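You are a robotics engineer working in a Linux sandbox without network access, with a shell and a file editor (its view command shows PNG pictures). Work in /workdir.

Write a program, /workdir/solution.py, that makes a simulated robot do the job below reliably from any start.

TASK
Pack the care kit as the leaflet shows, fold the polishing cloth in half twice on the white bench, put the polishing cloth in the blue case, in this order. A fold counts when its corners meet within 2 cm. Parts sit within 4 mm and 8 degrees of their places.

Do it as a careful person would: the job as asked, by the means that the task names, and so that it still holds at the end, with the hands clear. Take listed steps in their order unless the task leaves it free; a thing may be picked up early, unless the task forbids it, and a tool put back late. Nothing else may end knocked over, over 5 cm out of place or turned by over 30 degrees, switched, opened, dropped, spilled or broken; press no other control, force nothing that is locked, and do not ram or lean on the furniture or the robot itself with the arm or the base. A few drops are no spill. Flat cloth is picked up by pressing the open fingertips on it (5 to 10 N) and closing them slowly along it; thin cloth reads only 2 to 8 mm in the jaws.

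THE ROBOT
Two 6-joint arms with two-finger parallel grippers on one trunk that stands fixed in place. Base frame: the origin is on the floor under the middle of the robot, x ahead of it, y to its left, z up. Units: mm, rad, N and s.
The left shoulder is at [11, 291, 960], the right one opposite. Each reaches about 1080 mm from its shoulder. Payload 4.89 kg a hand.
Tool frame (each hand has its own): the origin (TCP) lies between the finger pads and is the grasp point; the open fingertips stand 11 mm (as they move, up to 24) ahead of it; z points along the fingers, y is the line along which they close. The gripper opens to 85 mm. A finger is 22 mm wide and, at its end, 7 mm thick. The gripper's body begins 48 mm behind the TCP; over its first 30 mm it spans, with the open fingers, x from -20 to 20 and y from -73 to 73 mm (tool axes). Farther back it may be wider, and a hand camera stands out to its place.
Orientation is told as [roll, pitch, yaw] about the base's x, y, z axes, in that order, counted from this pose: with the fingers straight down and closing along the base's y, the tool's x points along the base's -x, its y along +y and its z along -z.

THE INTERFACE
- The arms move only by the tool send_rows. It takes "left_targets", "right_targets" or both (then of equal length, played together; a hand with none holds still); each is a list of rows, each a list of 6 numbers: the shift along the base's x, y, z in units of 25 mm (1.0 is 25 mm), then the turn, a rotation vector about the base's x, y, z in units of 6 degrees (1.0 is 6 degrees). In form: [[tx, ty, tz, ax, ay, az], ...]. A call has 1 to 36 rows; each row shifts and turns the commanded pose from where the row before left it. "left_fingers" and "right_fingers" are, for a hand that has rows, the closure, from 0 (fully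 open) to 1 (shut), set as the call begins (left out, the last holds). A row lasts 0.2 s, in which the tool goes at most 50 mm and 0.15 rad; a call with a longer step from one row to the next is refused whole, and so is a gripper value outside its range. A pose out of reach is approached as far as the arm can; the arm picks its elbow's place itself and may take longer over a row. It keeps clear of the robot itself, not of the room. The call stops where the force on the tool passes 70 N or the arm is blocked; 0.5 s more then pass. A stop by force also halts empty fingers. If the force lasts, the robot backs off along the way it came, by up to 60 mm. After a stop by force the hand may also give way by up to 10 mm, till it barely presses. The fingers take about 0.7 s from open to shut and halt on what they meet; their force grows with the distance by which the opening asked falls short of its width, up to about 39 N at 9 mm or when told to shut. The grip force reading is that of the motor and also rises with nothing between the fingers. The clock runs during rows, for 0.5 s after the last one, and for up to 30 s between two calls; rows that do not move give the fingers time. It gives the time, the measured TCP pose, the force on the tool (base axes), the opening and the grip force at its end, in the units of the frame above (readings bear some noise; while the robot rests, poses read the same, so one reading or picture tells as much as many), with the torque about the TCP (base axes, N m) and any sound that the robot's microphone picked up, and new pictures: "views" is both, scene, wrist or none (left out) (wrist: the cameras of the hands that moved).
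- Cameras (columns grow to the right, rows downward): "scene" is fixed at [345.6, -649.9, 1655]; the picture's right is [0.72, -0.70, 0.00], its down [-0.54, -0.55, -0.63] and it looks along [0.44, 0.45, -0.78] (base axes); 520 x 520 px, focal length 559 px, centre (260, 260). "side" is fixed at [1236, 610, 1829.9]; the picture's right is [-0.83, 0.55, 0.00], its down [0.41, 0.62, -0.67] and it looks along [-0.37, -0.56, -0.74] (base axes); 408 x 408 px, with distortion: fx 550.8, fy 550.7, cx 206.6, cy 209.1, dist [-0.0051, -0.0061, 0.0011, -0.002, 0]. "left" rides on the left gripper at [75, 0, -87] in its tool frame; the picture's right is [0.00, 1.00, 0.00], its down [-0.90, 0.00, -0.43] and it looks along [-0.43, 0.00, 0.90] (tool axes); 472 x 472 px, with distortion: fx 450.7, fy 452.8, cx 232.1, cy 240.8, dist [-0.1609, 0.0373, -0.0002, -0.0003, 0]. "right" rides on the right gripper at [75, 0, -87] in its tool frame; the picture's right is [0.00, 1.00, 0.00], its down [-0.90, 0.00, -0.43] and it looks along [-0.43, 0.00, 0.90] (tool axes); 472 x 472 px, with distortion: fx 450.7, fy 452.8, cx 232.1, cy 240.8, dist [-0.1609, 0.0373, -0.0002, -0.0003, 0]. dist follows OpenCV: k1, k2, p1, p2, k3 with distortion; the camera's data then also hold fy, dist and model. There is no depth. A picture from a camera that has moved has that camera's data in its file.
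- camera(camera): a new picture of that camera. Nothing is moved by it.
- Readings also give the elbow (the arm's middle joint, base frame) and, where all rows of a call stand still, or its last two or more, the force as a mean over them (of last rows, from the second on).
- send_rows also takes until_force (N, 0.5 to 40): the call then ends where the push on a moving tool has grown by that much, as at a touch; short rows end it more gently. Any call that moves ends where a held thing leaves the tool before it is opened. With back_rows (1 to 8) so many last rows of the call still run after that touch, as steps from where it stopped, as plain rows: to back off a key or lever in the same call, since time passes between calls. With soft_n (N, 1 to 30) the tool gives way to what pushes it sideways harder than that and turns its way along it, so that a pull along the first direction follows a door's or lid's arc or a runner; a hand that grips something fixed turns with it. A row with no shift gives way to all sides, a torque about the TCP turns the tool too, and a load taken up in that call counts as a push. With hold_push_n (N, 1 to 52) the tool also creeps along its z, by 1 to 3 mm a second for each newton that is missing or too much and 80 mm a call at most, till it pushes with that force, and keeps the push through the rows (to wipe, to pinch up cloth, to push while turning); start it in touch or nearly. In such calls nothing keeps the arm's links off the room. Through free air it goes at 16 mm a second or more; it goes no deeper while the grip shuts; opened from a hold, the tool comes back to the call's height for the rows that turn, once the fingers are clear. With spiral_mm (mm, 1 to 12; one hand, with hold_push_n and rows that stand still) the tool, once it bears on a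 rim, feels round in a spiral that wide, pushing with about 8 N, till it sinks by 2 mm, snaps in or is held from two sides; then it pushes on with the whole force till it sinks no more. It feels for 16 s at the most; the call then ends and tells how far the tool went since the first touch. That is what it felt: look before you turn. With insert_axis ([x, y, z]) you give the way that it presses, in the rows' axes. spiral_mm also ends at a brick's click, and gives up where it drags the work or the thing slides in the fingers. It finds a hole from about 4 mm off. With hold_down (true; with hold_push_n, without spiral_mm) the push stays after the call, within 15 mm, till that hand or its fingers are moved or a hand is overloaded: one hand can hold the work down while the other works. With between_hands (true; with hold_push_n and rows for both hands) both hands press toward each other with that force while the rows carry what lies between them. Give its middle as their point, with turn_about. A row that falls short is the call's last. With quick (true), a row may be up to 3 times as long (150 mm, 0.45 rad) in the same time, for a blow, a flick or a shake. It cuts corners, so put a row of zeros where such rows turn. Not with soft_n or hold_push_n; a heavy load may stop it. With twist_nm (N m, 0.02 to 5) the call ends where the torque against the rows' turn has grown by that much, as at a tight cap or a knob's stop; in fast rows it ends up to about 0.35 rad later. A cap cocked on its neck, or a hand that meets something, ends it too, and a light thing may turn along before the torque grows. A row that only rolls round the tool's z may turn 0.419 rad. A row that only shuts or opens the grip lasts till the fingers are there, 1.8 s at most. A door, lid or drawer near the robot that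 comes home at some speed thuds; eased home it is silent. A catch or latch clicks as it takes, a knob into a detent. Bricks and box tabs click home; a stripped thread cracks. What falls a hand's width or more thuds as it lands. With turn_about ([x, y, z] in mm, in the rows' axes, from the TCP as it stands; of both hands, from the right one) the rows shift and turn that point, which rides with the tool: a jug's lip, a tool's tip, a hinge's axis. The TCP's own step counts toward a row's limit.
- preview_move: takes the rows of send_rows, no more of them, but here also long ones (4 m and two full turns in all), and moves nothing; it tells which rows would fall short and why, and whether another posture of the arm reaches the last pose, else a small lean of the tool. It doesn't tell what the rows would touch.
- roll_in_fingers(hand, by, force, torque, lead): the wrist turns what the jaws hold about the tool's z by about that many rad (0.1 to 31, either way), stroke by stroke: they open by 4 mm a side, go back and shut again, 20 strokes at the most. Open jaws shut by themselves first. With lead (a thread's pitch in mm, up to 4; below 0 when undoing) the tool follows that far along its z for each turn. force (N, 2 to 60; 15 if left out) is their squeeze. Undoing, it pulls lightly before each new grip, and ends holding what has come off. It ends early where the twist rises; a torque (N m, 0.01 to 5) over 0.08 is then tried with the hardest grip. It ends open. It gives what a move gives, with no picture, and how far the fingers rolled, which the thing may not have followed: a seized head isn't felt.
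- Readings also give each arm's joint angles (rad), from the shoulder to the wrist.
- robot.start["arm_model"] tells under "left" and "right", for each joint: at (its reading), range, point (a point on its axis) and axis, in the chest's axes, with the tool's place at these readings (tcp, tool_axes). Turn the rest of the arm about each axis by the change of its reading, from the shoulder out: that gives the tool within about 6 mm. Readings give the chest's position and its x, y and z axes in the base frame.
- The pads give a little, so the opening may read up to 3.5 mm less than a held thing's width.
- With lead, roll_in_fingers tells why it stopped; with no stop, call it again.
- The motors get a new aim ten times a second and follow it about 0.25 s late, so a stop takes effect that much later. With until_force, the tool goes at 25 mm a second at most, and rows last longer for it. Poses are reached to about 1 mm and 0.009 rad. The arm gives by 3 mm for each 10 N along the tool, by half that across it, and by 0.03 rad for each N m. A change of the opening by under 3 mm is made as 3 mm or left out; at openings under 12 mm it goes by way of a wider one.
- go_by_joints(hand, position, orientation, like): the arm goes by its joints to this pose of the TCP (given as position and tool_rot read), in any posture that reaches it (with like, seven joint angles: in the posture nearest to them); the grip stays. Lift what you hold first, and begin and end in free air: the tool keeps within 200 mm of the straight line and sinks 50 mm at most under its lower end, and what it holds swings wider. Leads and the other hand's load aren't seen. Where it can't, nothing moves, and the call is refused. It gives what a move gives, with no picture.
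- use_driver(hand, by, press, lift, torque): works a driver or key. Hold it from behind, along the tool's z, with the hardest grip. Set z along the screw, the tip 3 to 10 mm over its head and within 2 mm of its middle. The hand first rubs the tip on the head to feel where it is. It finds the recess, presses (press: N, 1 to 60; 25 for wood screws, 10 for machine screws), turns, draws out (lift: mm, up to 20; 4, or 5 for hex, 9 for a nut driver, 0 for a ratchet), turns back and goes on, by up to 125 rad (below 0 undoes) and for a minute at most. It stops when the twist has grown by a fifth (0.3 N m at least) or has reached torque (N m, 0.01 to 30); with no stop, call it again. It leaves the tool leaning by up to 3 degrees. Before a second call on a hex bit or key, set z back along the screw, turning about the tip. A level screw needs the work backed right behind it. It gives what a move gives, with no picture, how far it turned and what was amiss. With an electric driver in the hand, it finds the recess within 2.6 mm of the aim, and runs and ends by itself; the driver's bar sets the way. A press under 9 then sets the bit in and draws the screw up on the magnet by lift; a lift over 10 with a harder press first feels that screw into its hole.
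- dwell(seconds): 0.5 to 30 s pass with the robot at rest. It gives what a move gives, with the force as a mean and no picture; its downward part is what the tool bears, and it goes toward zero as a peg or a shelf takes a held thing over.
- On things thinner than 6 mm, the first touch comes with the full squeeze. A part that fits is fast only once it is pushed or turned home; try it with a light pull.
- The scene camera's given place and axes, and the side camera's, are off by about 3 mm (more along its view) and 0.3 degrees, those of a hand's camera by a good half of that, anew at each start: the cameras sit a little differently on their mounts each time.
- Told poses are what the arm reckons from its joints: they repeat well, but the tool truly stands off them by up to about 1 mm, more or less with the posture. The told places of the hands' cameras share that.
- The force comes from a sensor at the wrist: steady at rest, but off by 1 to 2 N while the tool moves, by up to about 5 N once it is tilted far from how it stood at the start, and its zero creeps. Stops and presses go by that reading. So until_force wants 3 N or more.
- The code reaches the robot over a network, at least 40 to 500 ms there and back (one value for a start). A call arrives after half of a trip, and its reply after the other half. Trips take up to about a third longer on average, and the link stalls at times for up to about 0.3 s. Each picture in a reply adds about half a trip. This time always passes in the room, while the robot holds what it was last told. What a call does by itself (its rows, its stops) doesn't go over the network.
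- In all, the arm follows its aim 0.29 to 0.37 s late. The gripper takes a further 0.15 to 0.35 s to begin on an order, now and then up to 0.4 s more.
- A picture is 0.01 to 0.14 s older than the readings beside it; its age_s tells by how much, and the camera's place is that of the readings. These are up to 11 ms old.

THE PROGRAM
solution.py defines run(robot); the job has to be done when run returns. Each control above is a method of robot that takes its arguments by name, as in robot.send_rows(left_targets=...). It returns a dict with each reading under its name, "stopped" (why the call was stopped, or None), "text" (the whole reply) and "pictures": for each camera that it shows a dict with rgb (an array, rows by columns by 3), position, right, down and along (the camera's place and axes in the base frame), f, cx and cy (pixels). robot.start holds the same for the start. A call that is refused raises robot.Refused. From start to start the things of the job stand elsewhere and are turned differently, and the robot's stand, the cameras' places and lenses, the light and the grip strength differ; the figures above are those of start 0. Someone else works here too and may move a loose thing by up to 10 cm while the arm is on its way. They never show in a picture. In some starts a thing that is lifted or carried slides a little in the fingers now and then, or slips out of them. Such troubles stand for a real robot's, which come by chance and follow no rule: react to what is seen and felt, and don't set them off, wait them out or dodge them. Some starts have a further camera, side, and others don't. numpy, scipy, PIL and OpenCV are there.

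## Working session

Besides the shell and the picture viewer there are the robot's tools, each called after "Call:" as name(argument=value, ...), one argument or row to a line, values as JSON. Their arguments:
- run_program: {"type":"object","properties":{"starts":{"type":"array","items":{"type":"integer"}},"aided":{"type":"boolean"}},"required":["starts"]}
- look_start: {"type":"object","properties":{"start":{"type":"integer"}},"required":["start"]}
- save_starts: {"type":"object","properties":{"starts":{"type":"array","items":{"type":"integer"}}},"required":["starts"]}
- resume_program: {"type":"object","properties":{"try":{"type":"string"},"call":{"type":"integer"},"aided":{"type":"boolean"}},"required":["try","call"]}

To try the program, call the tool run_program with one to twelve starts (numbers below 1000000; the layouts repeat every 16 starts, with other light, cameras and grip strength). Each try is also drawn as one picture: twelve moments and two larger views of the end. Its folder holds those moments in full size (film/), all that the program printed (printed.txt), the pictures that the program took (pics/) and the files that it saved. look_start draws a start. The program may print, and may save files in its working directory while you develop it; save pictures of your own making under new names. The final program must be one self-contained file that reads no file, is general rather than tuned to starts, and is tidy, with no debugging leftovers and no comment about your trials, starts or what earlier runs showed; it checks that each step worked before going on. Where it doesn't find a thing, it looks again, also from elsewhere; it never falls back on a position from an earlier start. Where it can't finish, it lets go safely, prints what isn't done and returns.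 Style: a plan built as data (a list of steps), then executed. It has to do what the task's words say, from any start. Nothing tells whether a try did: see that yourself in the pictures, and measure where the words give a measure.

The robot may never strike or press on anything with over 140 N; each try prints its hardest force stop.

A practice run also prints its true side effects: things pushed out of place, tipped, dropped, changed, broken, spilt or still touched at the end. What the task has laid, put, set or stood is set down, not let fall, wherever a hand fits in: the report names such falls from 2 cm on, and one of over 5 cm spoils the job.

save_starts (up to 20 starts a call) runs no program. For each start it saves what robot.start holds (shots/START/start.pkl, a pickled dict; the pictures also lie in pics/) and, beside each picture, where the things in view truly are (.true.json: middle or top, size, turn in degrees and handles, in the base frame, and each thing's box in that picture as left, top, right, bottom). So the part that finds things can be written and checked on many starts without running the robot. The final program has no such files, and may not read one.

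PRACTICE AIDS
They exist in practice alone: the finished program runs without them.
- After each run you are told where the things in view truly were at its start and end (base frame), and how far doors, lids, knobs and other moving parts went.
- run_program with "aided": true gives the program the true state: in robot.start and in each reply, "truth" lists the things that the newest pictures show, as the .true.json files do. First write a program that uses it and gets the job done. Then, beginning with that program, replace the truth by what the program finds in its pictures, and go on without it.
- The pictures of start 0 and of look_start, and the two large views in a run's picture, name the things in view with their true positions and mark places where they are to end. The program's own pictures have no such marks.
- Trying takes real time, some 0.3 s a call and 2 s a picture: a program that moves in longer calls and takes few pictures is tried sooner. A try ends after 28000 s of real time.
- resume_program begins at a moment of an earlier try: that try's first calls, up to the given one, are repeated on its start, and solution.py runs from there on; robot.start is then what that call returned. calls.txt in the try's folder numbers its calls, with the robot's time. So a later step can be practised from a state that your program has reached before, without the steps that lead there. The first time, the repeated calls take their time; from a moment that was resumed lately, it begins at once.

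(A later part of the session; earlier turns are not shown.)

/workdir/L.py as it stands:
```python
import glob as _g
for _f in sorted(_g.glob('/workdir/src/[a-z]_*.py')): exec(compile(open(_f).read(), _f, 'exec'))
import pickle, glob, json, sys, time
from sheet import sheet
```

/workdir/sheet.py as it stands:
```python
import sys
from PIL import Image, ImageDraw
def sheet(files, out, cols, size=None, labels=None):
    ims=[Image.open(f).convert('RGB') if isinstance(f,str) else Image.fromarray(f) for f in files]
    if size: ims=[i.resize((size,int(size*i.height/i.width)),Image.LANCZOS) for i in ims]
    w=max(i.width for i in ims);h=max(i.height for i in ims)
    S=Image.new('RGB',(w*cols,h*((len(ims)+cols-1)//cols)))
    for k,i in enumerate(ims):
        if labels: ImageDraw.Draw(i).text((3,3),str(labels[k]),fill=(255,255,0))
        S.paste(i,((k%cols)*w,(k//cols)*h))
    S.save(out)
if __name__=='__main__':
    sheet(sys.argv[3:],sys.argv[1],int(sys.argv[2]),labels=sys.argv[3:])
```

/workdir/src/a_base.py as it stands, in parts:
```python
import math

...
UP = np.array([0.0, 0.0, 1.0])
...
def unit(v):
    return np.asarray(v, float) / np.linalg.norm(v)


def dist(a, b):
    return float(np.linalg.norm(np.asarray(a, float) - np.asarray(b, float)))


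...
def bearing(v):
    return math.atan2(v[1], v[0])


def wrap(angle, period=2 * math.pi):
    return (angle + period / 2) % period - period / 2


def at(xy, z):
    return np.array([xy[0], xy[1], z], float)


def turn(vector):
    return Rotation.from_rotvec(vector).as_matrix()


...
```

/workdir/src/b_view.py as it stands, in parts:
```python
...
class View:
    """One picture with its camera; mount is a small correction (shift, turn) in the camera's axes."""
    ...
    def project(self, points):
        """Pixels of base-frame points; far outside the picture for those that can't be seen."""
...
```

View /workdir/v/c.png

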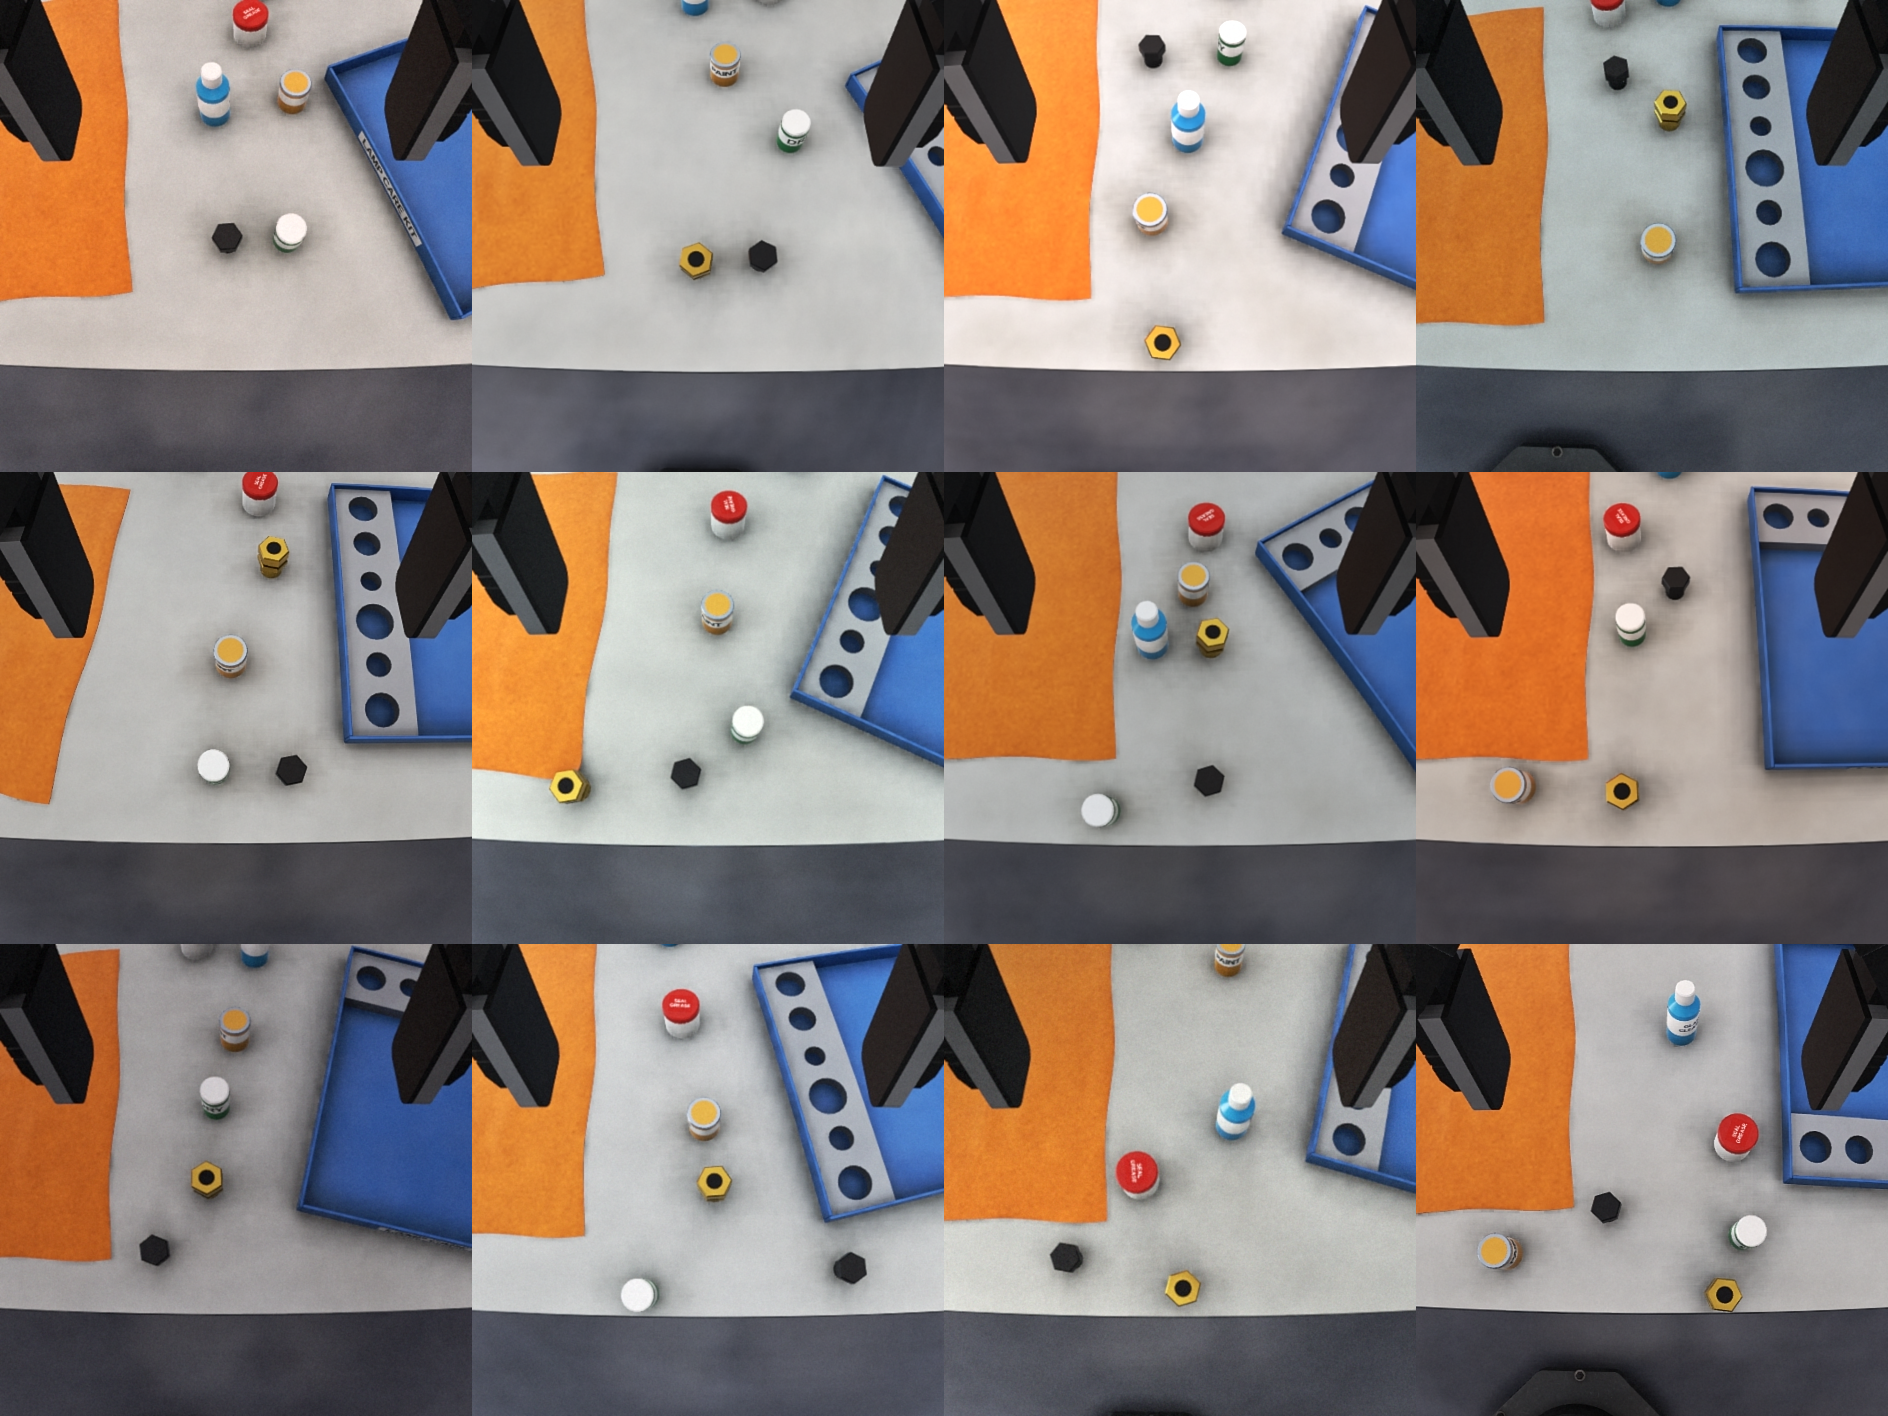

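View /workdir/v/d.png

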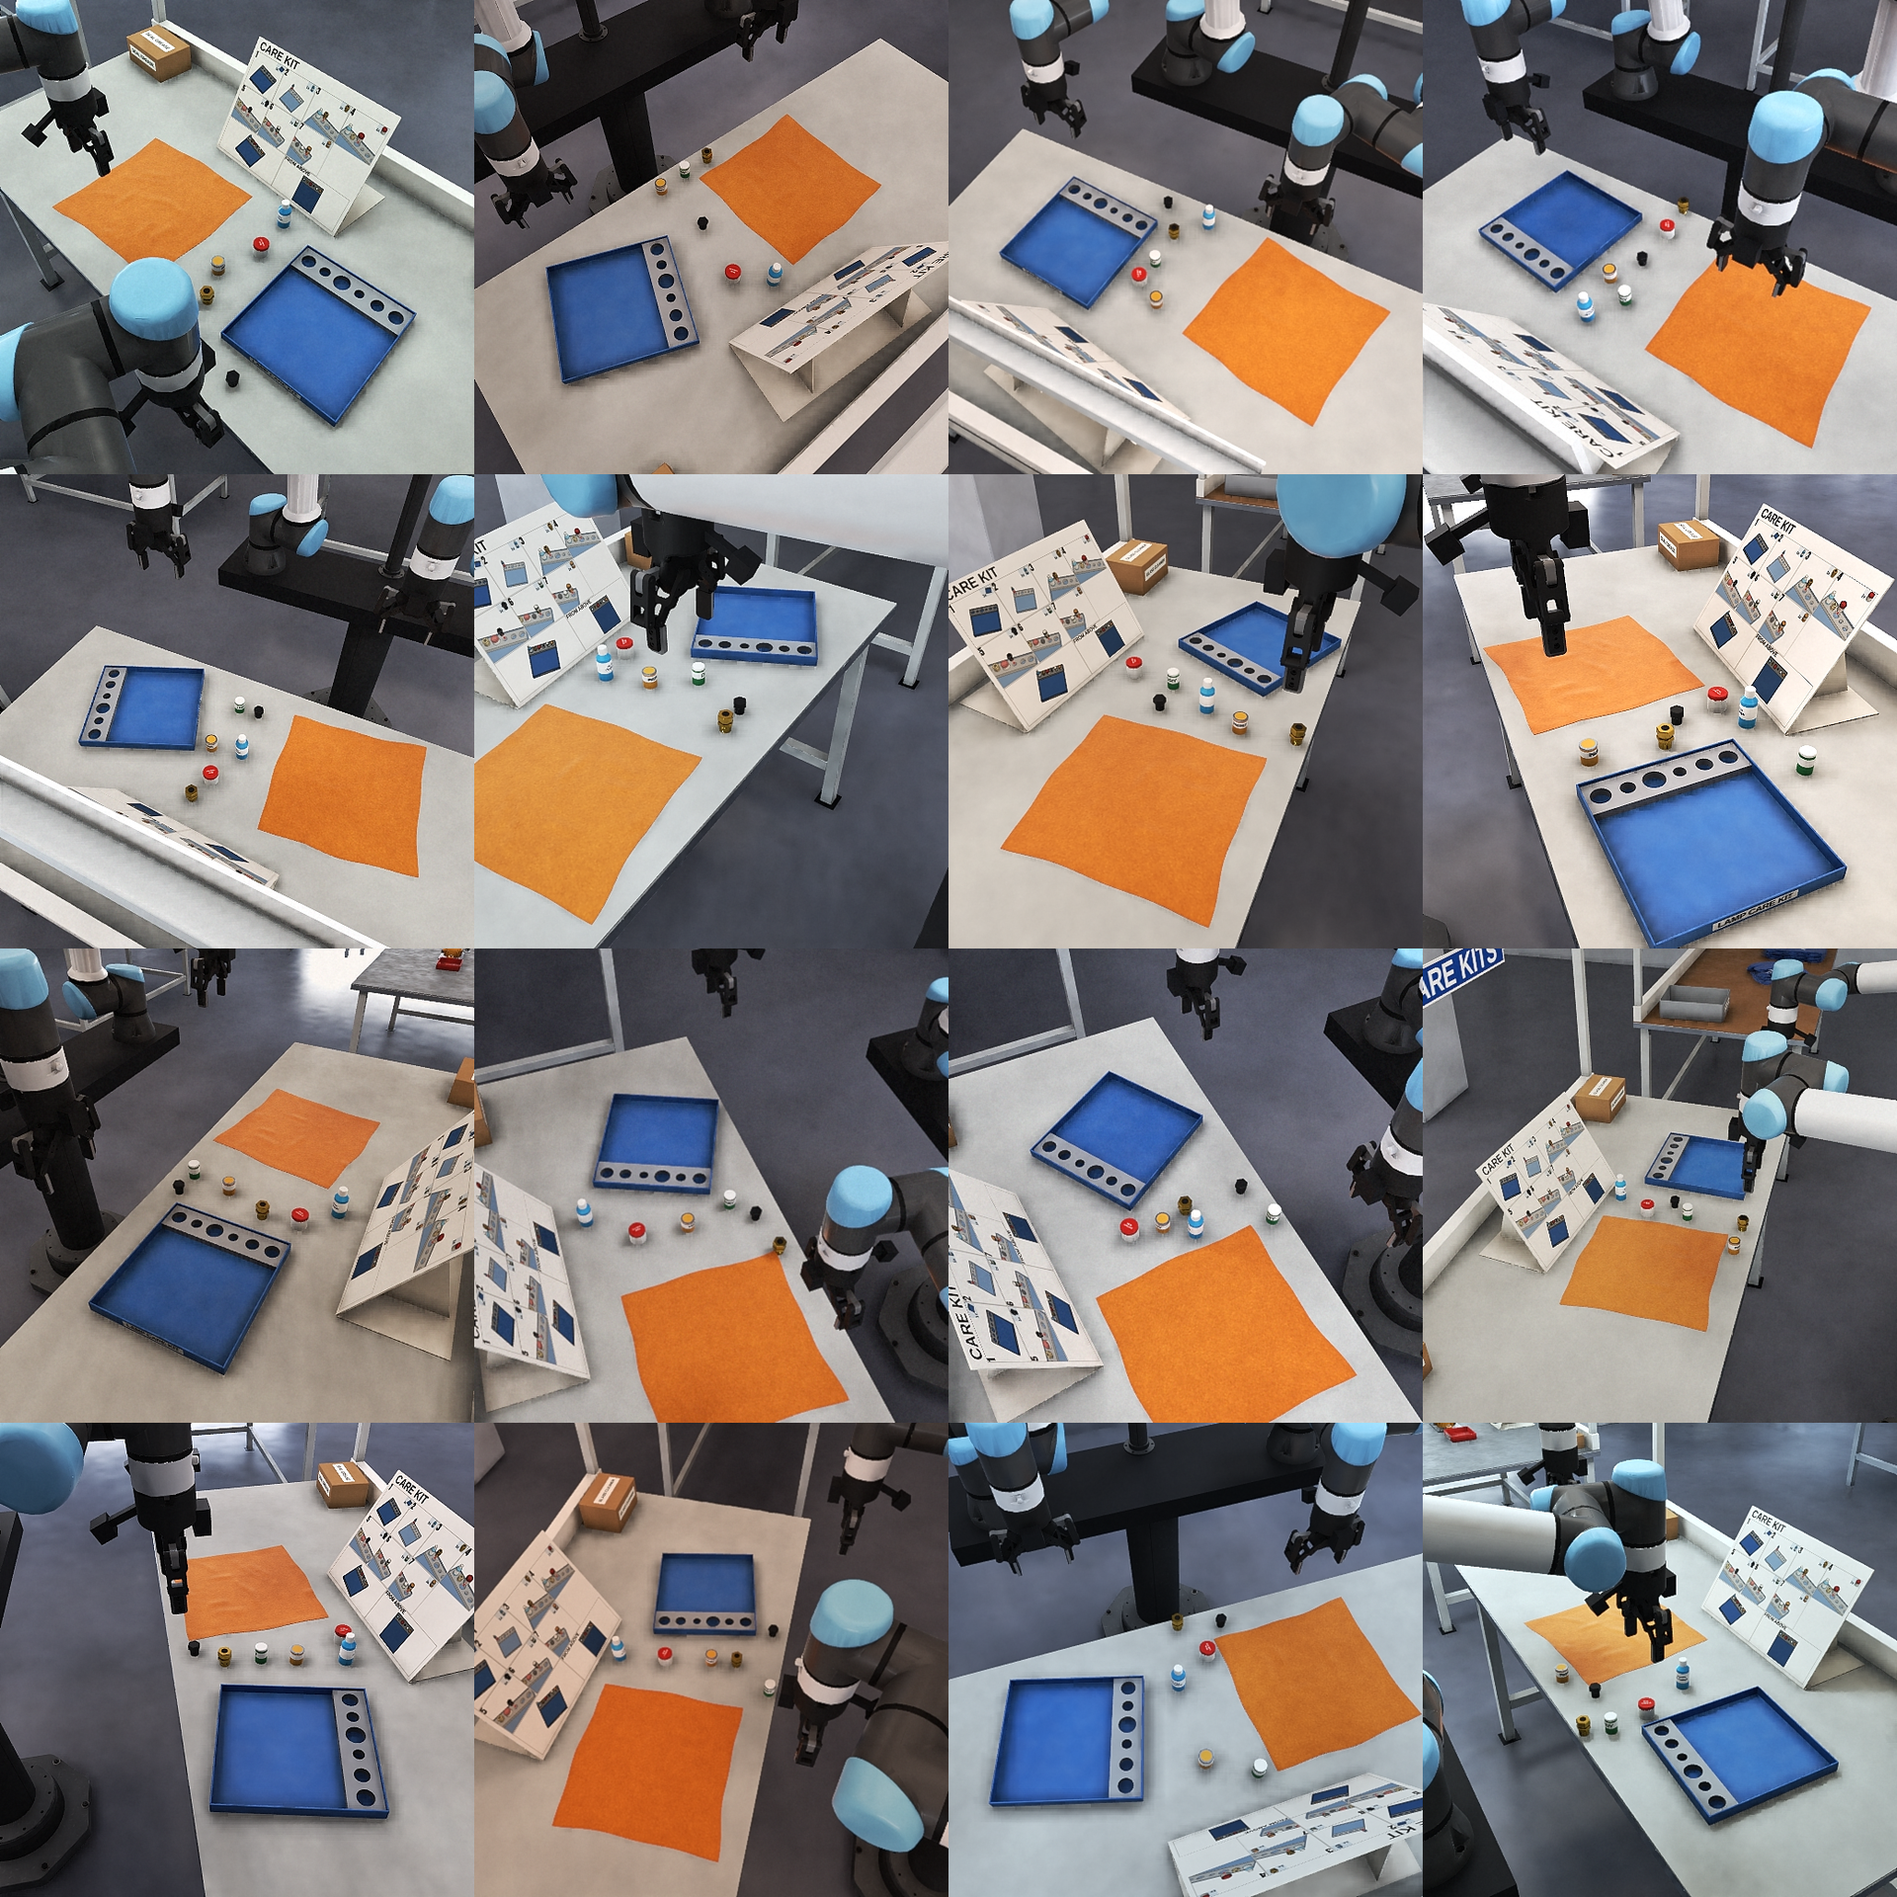

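```bash
cd /workdir && cat > t2.py <<'E'
from L import *
def balance(rgb):
    s=rgb[::4,::4].reshape(-1,3); hi=s.max(1); lo=s.min(1)
    g=s[(hi-lo)<0.22*hi]; g=g[g.sum(1)>0.75*np.percentile(g.sum(1),90)]
    return np.median(g,0)
spots={'glass cleaner bottle':[('cyan',15,9),('cyan sh',12,56),('cap',0,76)],'drying capsule':[('green',13,9),('cap',0,42),('label',13,25)],'touch-up paint pot':[('body',14.5,9),('top',0,36),('rim',13,36)],
'stopping plug':[('top',0,29)],'grease tub':[('red',13,36),('body',17.5,14)],'brass gland':[('top',10,38),('core',0,38),('side',13,32),('thread',11,8)]}
S={}
for s in range(20,32):
    d,T=pickle.load(open(f'runs/004_start{s}/data.pkl','rb'))
    for tag,h,pic,pose in d[1:]:
        v=View(pic); w=balance(v.rgb); im=v.rgb/w
        def add(k,P):
            px=v.project(P)
            if (px>8).all() and (px<464).all() and (px[1]<290 or 140<px[0]<330):
                S.setdefault(k,[]).append(im[int(round(px[1])),int(round(px[0]))])
        for n,L in spots.items():
            c=np.array(T[n]['centre'][:2]); e=unit(v.position[:2]-c)
            el=np.degrees(np.arctan2(dist(v.position[:2],c),v.position[2]-740))
            for k,r,z in L:
                if k in('cyan','green','label','body','side','thread') and el<25: continue
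                add((n,k),at(c+e*r,740+z))
        add(('cloth',''),np.array(T['polishing cloth']['centre'])+[0,-100,0])
        add(('case',''),np.array(T['blue case']['top']))
for k,L in S.items():
    a=np.array(L,np.float32); hsv=cv2.cvtColor(a[None],cv2.COLOR_RGB2HSV)[0]
    hsv[:,0]=(hsv[:,0]+30)%360-30
    print(k,len(a),*[np.round(np.percentile(hsv[:,i],[5,50,95]).astype(float),2).tolist() for i in range(3)])
# distances
for s in range(16):
    T={t['name']:t for t in json.load(open(glob.glob(f'shots/{s}/**/*scene*.true.json',recursive=True)[0]))} if 0 else None
E
python3 t2.py; ls shots/0 shots/0/pics; head -c 600 shots/0/pics/*scene*true.json
```

```text
('glass cleaner bottle', 'cyan') 16 [202.37, 204.51, 207.42] [0.38, 0.69, 0.75] [0.46, 0.55, 0.77]
('cloth', '') 23 [23.86, 25.72, 28.35] [0.79, 0.8, 0.83] [1.09, 1.13, 1.2]
('drying capsule', 'green') 11 [134.38, 139.22, 141.41] [0.32, 0.59, 0.62] [0.25, 0.3, 0.45]
('drying capsule', 'label') 9 [109.34, 145.15, 232.54] [0.01, 0.03, 0.17] [0.32, 0.79, 0.91]
('touch-up paint pot', 'body') 11 [28.15, 31.35, 32.68] [0.3, 0.66, 0.77] [0.41, 0.5, 0.6]
('touch-up paint pot', 'top') 27 [36.23, 39.3, 42.02] [0.66, 0.69, 0.72] [1.1, 1.17, 1.24]
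('touch-up paint pot', 'rim') 28 [23.51, 219.08, 234.11] [0.02, 0.09, 0.28] [0.55, 0.88, 1.14]
('case', '') 13 [214.48, 217.91, 219.99] [0.6, 0.61, 0.64] [0.97, 0.99, 1.02]
('glass cleaner bottle', 'cyan sh') 18 [199.07, 202.32, 205.25] [0.71, 0.78, 0.8] [0.95, 1.04, 1.19]
('glass cleaner bottle', 'cap') 17 [15.9, 207.26, 267.08] [0.01, 0.02, 0.05] [1.19, 1.3, 1.36]
('drying capsule', 'cap') 19 [6.35, 213.76, 279.39] [0.0, 0.02, 0.05] [1.2, 1.28, 1.39]
('stopping plug', 'top') 21 [-15.07, 261.52, 324.47] [0.04, 0.06, 0.1] [0.17, 0.2, 0.23]
('grease tub', 'red') 24 [1.14, 1.71, 2.35] [0.77, 0.79, 0.82] [0.96, 1.04, 1.09]
('grease tub', 'body') 16 [-8.31, 39.79, 311.69] [0.01, 0.02, 0.06] [0.61, 0.75, 0.97]
('brass gland', 'top') 22 [36.73, 42.28, 45.62] [0.6, 0.68, 0.81] [0.61, 1.07, 1.24]
('brass gland', 'core') 19 [29.5, 247.79, 326.71] [0.03, 0.08, 0.33] [0.13, 0.16, 0.17]
('brass gland', 'side') 9 [37.03, 38.97, 44.88] [0.57, 0.68, 0.96] [0.3, 0.64, 0.98]
('brass gland', 'thread') 12 [37.21, 40.83, 43.43] [0.32, 0.69, 0.87] [0.32, 0.44, 0.5]
shots/0:
pics
start.pkl

shots/0/pics:
000_left.json
000_left.png
000_left.true.json
000_right.json
000_right.png
000_right.true.json
000_scene.json
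000_scene.png
000_scene.true.json
000_side.json
000_side.png
000_side.true.json
{"time_s": 0.0, "things": [{"name": "care case", "centre": [815.0, -401.0, 752.0], "size": [270.0, 290.0, 24.0], "yaw": -85.0, "tilt": 0, "foot_top_z": [740.0, 764.0], "box": [242, 268, 457, 468]}, {"name": "glass cleaner bottle", "centre": [970.0, -164.0, 778.0], "size": [30.0, 30.0, 76.0], "yaw": -120.0, "tilt": 0, "foot_top_z": [740.0, 816.0], "box": [304, 219, 320, 251]}, {"name": "brass gland", "centre": [699.0, -196.0, 759.0], "size": [26.0, 30.0, 38.0], "yaw": -137.0, "tilt": 0, "foot_top_z": [740.0, 778.0], "box": [219, 313, 235, 335]}, {"name": "grease tub", "centre": [870.0, -186.0, 
```

```bash
cd /workdir && cat > src/b_view.py <<'E'


# ---------------------------------------------------------------- pictures

HUES = {"red": (2, 13), "orange": (25, 11), "yellow": (42, 12), "green": (140, 30), "cyan": (199, 11),
        "blue": (221, 11)}


def ramp(value, zero, one):
    return np.clip((value - zero) / (one - zero), 0, 1)


def grid(xs, ys, z):
    x, y = np.meshgrid(xs, ys, indexing="ij")
    return np.dstack([x, y, np.full(x.shape, float(z))])


def ring(radius, z, sides=36):
    angles = (np.arange(sides) + 0.5) * 2 * math.pi / sides
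    return np.c_[radius * np.cos(angles), radius * np.sin(angles), np.full(sides, float(z))]


def bench_colour(picture):
    """The colour of the pale bench, by which a camera's cast is taken out."""
    pixels = np.asarray(picture["rgb"], np.float32)[::4, ::4].reshape(-1, 3)
    pale = pixels[np.ptp(pixels, axis=1) <= 0.25 * pixels.max(1)]
    return np.median(pale[pale.sum(1) >= 0.75 * np.percentile(pale.sum(1), 90)], 0)


class View:
    """One picture with its camera; mount is a small correction (shift, turn) in the camera's axes."""

    def __init__(self, picture, white=None, mount=np.zeros(6)):
        self.rgb = np.asarray(picture["rgb"], np.float32) / (bench_colour(picture) if white is None else white)
        u, _, vt = np.linalg.svd(np.array([picture[k] for k in ("right", "down", "along")], float).T)
        self.told = np.array(picture["position"], float), u @ vt
        self.focal = np.array([picture["f"], picture.get("fy", picture["f"])], float)
        self.centre = np.array([picture["cx"], picture["cy"]], float) - 0.5
        self.lens = np.array(picture.get("dist", [0.0] * 5), float)
        self.clear = np.ones(self.rgb.shape[:2], np.float32)
        self.maps = {}
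        self.remount(mount)

    def remount(self, mount):
        self.position = self.told[0] + self.told[1] @ mount[:3]
        self.axes = self.told[1] @ turn(mount[3:])

    def hide_fingers(self, p, axes, opening):
        """Marks the pixels that the camera's own gripper covers."""
        for side in (-1, 1):
            for block in finger_blocks(opening):
                outline = self.project(p + (block * [1, side, 1]) @ axes.T)
                cv2.fillConvexPoly(self.clear, cv2.convexHull(np.int32(np.round(outline))), 0.0)
        self.clear = cv2.erode(self.clear, np.ones((7, 7)))

    def colour(self, name):
        """For each pixel, how far it has a named colour (0 to 1)."""
        if not self.maps:
            hue, saturation, value = cv2.split(cv2.cvtColor(cv2.GaussianBlur(self.rgb, (0, 0), 0.7), cv2.COLOR_RGB2HSV))
            vivid = ramp(saturation, 0.12, 0.62) * ramp(saturation * value, 0.04, 0.12)
            for key, (middle, width) in HUES.items():
                self.maps[key] = vivid * ramp(np.abs(wrap(hue - middle, 360)), width + 2, width - 2)
            self.maps["black"] = ramp(value, 0.6, 0.22) * ramp(saturation * value, 0.16, 0.08)
            self.maps["pale"] = ramp(self.rgb.min(-1), 0.25, 0.7) * ramp(saturation, 0.5, 0.15)
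        return self.maps[name]

    def project(self, points):
        """Pixels of base-frame points; far outside the picture for those that can't be seen."""
        local = (np.asarray(points, float) - self.position) @ self.axes
        depth = np.maximum(local[..., 2], 1e-3)
        x, y = np.clip(local[..., 0] / depth, -1.2, 1.2), np.clip(local[..., 1] / depth, -1.2, 1.2)
        k1, k2, p1, p2, k3 = self.lens
        r2 = x * x + y * y
        radial = 1 + r2 * (k1 + r2 * (k2 + r2 * k3))
        bent = np.stack([x * radial + 2 * p1 * x * y + p2 * (r2 + 2 * x * x),
                         y * radial + p1 * (r2 + 2 * y * y) + 2 * p2 * x * y], -1)
        return np.where(local[..., 2:] > 1, bent * self.focal + self.centre, -1e3)

    def rays(self, pixels):
        """Directions through pixels, in the camera's axes."""
        matrix = np.array([[self.focal[0], 0, self.centre[0]], [0, self.focal[1], self.centre[1]], [0, 0, 1]])
        flat = cv2.undistortPointsIter(np.asarray(pixels, float).reshape(-1, 1, 2), matrix, self.lens, None, None,
                                       (cv2.TERM_CRITERIA_COUNT, 20, 0)).reshape(-1, 2)
        return np.c_[flat, np.ones(len(flat))]

    def meet(self, rays, z):
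        """Where rays in the camera's axes meet the level z."""
        rays = rays @ self.axes.T
        return self.position[:2] + rays[:, :2] * ((z - self.position[2]) / rays[:, 2])[:, None]

    def locate(self, pixel, z):
        return self.meet(self.rays([pixel]), z)[0]

    def sample(self, image, points):
        """Values of an image of this view at a 2-D array of base-frame points; 0 outside it."""
        pixels = self.project(points).astype(np.float32)
        return cv2.remap(np.asarray(image, np.float32), pixels[..., 0], pixels[..., 1], cv2.INTER_LINEAR)

    def scale(self, point):
        """Pixels to the millimetre at a point."""
        return self.focal[0] / max((np.asarray(point) - self.position) @ self.axes[:, 2], 1.0)


def tip_ahead(opening):
    """How far the fingertips stand ahead of the TCP."""
    return float(np.interp(opening, [0, 20, 35, 52, 70, 85], [24.0, 24.0, 23.0, 20.5, 16.0, 11.0]))


def finger_blocks(opening):
    """Corners of the pad and of the links of the finger on the tool's +y side."""
    inner, tip = opening / 2, tip_ahead(opening)
    pad = [(x, y, z) for x in (-11, 11) for y, z in
           ((inner, tip), (inner + 7, tip), (inner + 9, tip - 38), (inner, tip - 38))]
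    links = [(x, y, z) for x in (-14, 14) for y, z in
             ((inner + 3, tip - 36), (inner + 24, tip - 44), (inner + 30, -52), (inner / 3, -52))]
    return np.array(pad, float), np.array(links, float)
E
cat > src/c_kit.py <<'E'


# ---------------------------------------------------------------- the kit

BENCH = 740.0
CASE_HALF = np.array([135.0, 145.0])
CASE_FLOOR = BENCH + 4
CASE_RIM = BENCH + 24
INSERT_TOP = BENCH + 19
INSERT_FROM = 81.0
HOLE_ROW = 112.0


@dataclass(frozen=True)
class Part:
    """A part's bands are (bottom z, radius, top z, radius, colour, sides), from the bottom up."""
    name: str
    hole_x: float
    hole: float
    width: float
    tips: float
    symmetry: int
    bands: tuple

    @property
    def height(self):
        return self.bands[-1][2]

    @property
    def radius(self):
        return max(band[1] for band in self.bands)

    @property
    def colours(self):
        return sorted({band[4] for band in self.bands} - {"pale"})

    @property
    def hexagonal(self):
        return self.symmetry == 6


KIT = (
    Part("glass cleaner bottle", -108.3, 32.0, 30.0, 28.0, 0,
         ((0, 15, 18, 15, "cyan", 36), (18, 15, 46, 15, "pale", 36), (46, 15, 52, 15, "cyan", 36),
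          (52, 15, 60, 9, "cyan", 36), (60, 9, 76, 9, "pale", 36))),
    Part("brass gland", -65.0, 24.0, 26.0, 24.0, 6,
         ((0, 11, 17, 11, "yellow", 36), (17, 15, 22, 15, "yellow", 6), (22, 11, 27, 11, "yellow", 36),
          (27, 15, 38, 15, "yellow", 6), (38, 6.5, 38, 6.5, "black", 36))),
    Part("grease tub", -21.7, 37.3, 36.0, 23.0, 1,
         ((0, 17.5, 27, 17.5, "pale", 36), (27, 18, 36, 18, "red", 36))),
    Part("stopping plug", 21.7, 21.0, 23.0, 18.5, 6,
         ((0, 9.5, 18, 9.5, "black", 36), (18, 13.4, 29, 13.4, "black", 6))),
    Part("drying capsule", 65.0, 28.0, 26.0, 22.5, 0,
         ((0, 13, 17, 13, "green", 36), (17, 13, 33, 13, "pale", 36), (33, 13, 36, 13, "green", 36),
          (36, 13, 42, 13, "pale", 36))),
    Part("touch-up paint pot", 108.3, 31.0, 29.5, 22.0, 0,
         ((0, 14.5, 17, 14.5, "yellow", 36), (17, 14.5, 31, 14.5, "pale", 36), (31, 14.5, 34, 14.5, "yellow", 36),
          (34, 15, 36, 15, "pale", 36), (36, 11, 36, 11, "yellow", 36))),
)


@dataclass
class Sighting:
    """Where a part is: the middle of its foot, its axes and how well the picture bears that out."""
    foot: np.ndarray
    axes: np.ndarray
    score: float = 0.0

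    @property
    def yaw(self):
        return bearing(self.axes[:, 0])

    @property
    def upright(self):
        return self.axes[2, 2] > 0.9


def draw_part(view, part, foot, axes, margin):
    """How the part would look: the corner of a patch of the picture, and each colour's cover of it."""
    outlines = [view.project(foot + np.vstack([ring(r0, z0, sides), ring(r1, z1, sides)]) @ axes.T)
                for z0, r0, z1, r1, _, sides in part.bands]
    everything = np.vstack(outlines)
    corner = np.floor(everything.min(0)).astype(int) - margin
    size = np.ceil(everything.max(0)).astype(int) + margin - corner
    if size.max() > 2 * len(view.rgb):
        return corner, None
    fine = 3
    canvas = np.full(size[::-1] * fine, -1, np.int8)
    eye = (view.position - foot) @ axes[:, 2]
    for k in sorted(range(len(outlines)), key=lambda k: -abs((part.bands[k][0] + part.bands[k][2]) / 2 - eye)):
        colour = part.bands[k][4]
        hull = cv2.convexHull(np.int32(((outlines[k] - corner + 0.5) * fine - 0.5) * 16))
        cv2.fillConvexPoly(canvas, hull, part.colours.index(colour) if colour in part.colours else 9, shift=4)
    return corner, [cv2.resize(np.float32(canvas == k), tuple(size), interpolation=cv2.INTER_AREA)
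                    for k in range(len(part.colours))]


def patch(image, corner, size):
    """A piece of an image, with zeros where it runs over the border."""
    shift = np.float32([[1, 0, -corner[0]], [0, 1, -corner[1]]])
    return cv2.warpAffine(image, shift, (int(size[0]), int(size[1])), flags=cv2.INTER_NEAREST)


def summit(scores):
    """The highest score, and its column and row to a fraction."""
    row, column = np.unravel_index(np.argmax(scores), scores.shape)
    place = np.array([column, row], float)
    for axis, line in enumerate((scores[row], scores[:, column])):
        k = int(place[axis])
        if 0 < k < len(line) - 1:
            place[axis] += 0.5 * (line[k + 1] - line[k - 1]) / max(2 * line[k] - line[k - 1] - line[k + 1], 1e-9)
    return float(scores[row, column]), place


def match_part(view, part, foot, axes, reach, blur):
    """Slides the drawn part over the picture by up to reach (mm): the best score and the shift in pixels."""
    scale = view.scale(foot + axes[:, 2] * part.height / 2)
    sigma, reach = blur * scale, int(reach * scale) + 1
    corner, covers = draw_part(view, part, foot, axes, int(2.5 * sigma))
    if covers is None:
        return 0.0, np.zeros(2)
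    size = np.array(covers[0].shape[::-1]) + 2 * reach
    clear = patch(view.clear, corner - reach, size)
    agreed = seen = expected = whole = 0
    for name, cover in zip(part.colours, covers):
        image = patch(view.colour(name), corner - reach, size) * clear
        detail = (image - cv2.GaussianBlur(image, (0, 0), sigma)
                  / np.maximum(cv2.GaussianBlur(clear, (0, 0), sigma), 1e-3)) * clear
        wanted = cover - cv2.GaussianBlur(cover, (0, 0), sigma)
        around = np.float32(cv2.GaussianBlur(sum(covers), (0, 0), sigma) > 0.08)
        agreed += cv2.matchTemplate(detail, wanted, cv2.TM_CCORR)
        seen += cv2.matchTemplate(detail ** 2, around, cv2.TM_CCORR)
        expected += cv2.matchTemplate(clear, wanted ** 2, cv2.TM_CCORR)
        whole += float((wanted ** 2).sum())
    expected = np.maximum(expected, 0.6 * whole + 1e-6)
    score, place = summit(agreed / np.sqrt(expected * np.maximum(seen, 0.5 * expected)))
    return score, place - reach


def fit_part(view, part, guess, reach, blur=2.0):
    """Moves a sighting over its level to where the picture fits best."""
    lift = guess.axes[:, 2] * part.height * 0.7
    score, shift = match_part(view, part, guess.foot, guess.axes, reach, blur)
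    middle = guess.foot + lift
    moved = at(view.locate(view.project(middle) + shift, middle[2]), middle[2])
    return Sighting(moved - lift, guess.axes, score)


def lid_text_yaw(view, part, foot):
    """The direction in which the two lines of text on a lid run; the upper line is the shorter."""
    steps = np.arange(-14, 14.1, 0.25)
    points = grid(steps, steps, part.height)
    ink = ramp(view.sample(view.rgb[..., 1], foot + points), 0.4, 0.8) * (np.hypot(*points.T[:2]) < 14)
    xy, ink = points[..., :2].reshape(-1, 2), ink.ravel() + 1e-9
    xy = xy - np.average(xy, 0, ink)
    along = np.linalg.eigh((xy * ink[:, None]).T @ xy)[1][:, 1]
    upper_is_longer = (ink * (xy @ along) ** 2) @ (xy @ [-along[1], along[0]]) > 0
    return bearing(-along if upper_is_longer else along)


def refine_part(view, part, guess, reach):
    """The exact place and turn of an upright part from a close view."""
    best = fit_part(view, part, fit_part(view, part, guess, reach, 4.0), 3.0)
    if part.hexagonal:
        yaws = np.radians(np.arange(0, 60, 5))
        scores = np.array([fit_part(view, part, Sighting(best.foot, turn(yaw * UP)), 2.0).score for yaw in yaws])
        best.axes = turn(np.angle(scores @ np.exp(6j * yaws)) / 6 * UP)
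    best = fit_part(view, part, best, 2.0)
    if part.symmetry == 1:
        best.axes = turn(lid_text_yaw(view, part, best.foot) * UP)
    return best


def blobs(view, part):
    """Pixels around which there is about as much of the part's colour as the part has."""
    image = sum(view.colour(name) for name in part.colours[-1:]) * view.clear
    sigma = 7.0 * view.focal[0] / max(view.position[2] - BENCH, 100.0)
    response = cv2.GaussianBlur(image, (0, 0), 0.7 * sigma) - cv2.GaussianBlur(image, (0, 0), 2 * sigma)
    peaks = np.argwhere((response == ndimage.maximum_filter(response, int(3 * sigma))) & (response > 0.06))
    return [peak[::-1] for peak in sorted(peaks, key=lambda peak: -response[tuple(peak)])[:25]]


def upright_sightings(view, part):
    """Every place in a picture at which the part might be standing."""
    found = []
    for pixel in blobs(view, part):
        xy = view.locate(pixel, BENCH + part.height / 2)
        if dist(xy, view.position[:2]) < 1.3 * (view.position[2] - BENCH):
            rough = fit_part(view, part, Sighting(at(xy, BENCH), np.eye(3)), 25.0, 4.0)
            if rough.score > 0.4:
                found.append(fit_part(view, part, rough, 4.0, 4.0))
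    return found
E
sed -i 's/^import math$/import math\nfrom dataclasses import dataclass/' src/a_base.py
cat > t3.py <<'E'
from L import *
ims=[]; t0=time.time()
for s in range(16,32):
    d,T=pickle.load(open(glob.glob(f'runs/00[34]_start{s}/data.pkl')[0],'rb'))
    V=[]
    for tag,h,pic,pose in d[2:]:
        v=View(pic); v.hide_fingers(*pose,85); V.append(v)
    if s<18: ims.append(np.uint8(np.clip(V[1].rgb*180*(0.5+0.5*V[1].clear[...,None])+[60,0,0]*(1-V[1].clear[...,None]),0,255)))
    line=[]
    for part in KIT:
        c=np.array(T[part.name]['centre'][:2]); good=[];bad=[(0,0,0)]
        for v in V:
            for f in upright_sightings(v,part):
                if dist(f.foot[:2],c)<12: good.append((f.score,dist(f.foot[:2],c)))
                else: bad.append((f.score,*f.foot[:2]))
        g=max(good) if good else (0,0); b=max(bad)
        near=min(KIT,key=lambda q:dist(T[q.name]['centre'][:2],b[1:]))
        who=near.name.split()[-1][:3] if dist(T[near.name]['centre'][:2],b[1:])<25 else '%d,%d'%b[1:]
        line.append('%.2f(%.0f)/%.2f %-9s'%(*g,b[0],who))
    print(s,*line)
print(time.time()-t0)
sheet(ims,'v/a.png',2)
E
python3 t3.py
```

```text
16 0.93(4)/0.00 0,0       0.72(2)/0.00 0,0       0.91(3)/0.00 0,0       0.93(2)/0.53 1041,-190 0.46(0)/0.00 0,0       0.85(2)/0.00 0,0      
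17 0.88(2)/0.00 0,0       0.68(2)/0.00 0,0       0.91(4)/0.00 0,0       0.71(0)/0.58 884,96    0.00(0)/0.00 0,0       0.84(0)/0.00 0,0      
18 0.93(2)/0.00 0,0       0.78(2)/0.00 0,0       0.91(2)/0.00 0,0       0.93(2)/0.49 592,-308  0.52(3)/0.00 0,0       0.73(2)/0.00 0,0      
19 0.92(2)/0.00 0,0       0.70(1)/0.00 0,0       0.93(1)/0.00 0,0       0.94(2)/0.50 832,-250  0.47(3)/0.00 0,0       0.70(3)/0.00 0,0      
20 0.93(5)/0.00 0,0       0.66(5)/0.00 0,0       0.91(3)/0.00 0,0       0.92(3)/0.51 988,48    0.38(5)/0.00 0,0       0.76(5)/0.00 0,0      
21 0.92(1)/0.00 0,0       0.64(0)/0.00 0,0       0.84(1)/0.00 0,0       0.71(1)/0.50 840,-601  0.50(1)/0.00 0,0       0.71(2)/0.00 0,0      
22 0.93(2)/0.00 0,0       0.74(1)/0.00 0,0       0.85(4)/0.00 0,0       0.87(2)/0.52 984,-403  0.45(5)/0.00 0,0       0.75(2)/0.00 0,0      
23 0.93(2)/0.00 0,0       0.74(2)/0.00 0,0       0.89(3)/0.00 0,0       0.74(4)/0.58 881,-7    0.48(5)/0.00 0,0       0.78(4)/0.00 0,0      
24 0.93(1)/0.00 0,0       0.68(1)/0.00 0,0       0.89(2)/0.00 0,0       0.83(1)/0.53 980,-352  0.00(0)/0.00 0,0       0.96(1)/0.00 0,0      
25 0.93(6)/0.00 0,0       0.68(3)/0.00 0,0       0.87(5)/0.00 0,0       0.75(5)/0.52 1019,-228 0.39(2)/0.00 0,0       0.94(4)/0.00 0,0      
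26 0.95(1)/0.00 0,0       0.77(1)/0.00 0,0       0.90(2)/0.00 0,0       0.76(1)/0.51 985,-398  0.00(0)/0.00 0,0       0.80(2)/0.00 0,0      
27 0.92(3)/0.00 0,0       0.60(1)/0.00 0,0       0.91(2)/0.00 0,0       0.94(2)/0.47 868,-477  0.44(1)/0.00 0,0       0.67(1)/0.00 0,0      
28 0.90(4)/0.00 0,0       0.58(3)/0.00 0,0       0.85(4)/0.00 0,0       0.71(3)/0.46 870,-362  0.38(4)/0.00 0,0       0.73(3)/0.00 0,0      
29 0.92(3)/0.00 0,0       0.70(2)/0.00 0,0       0.91(2)/0.00 0,0       0.72(1)/0.47 879,-268  0.00(0)/0.00 0,0       0.97(1)/0.00 0,0      
30 0.91(2)/0.00 0,0       0.65(1)/0.00 0,0       0.90(2)/0.00 0,0       0.82(1)/0.56 pot       0.48(3)/0.00 0,0       0.76(2)/0.00 0,0      
31 0.92(1)/0.00 0,0       0.73(2)/0.00 0,0       0.91(2)/0.00 0,0       0.74(2)/0.48 543,-367  0.42(2)/0.00 0,0       0.63(1)/0.00 0,0      
9.00355076789856
```

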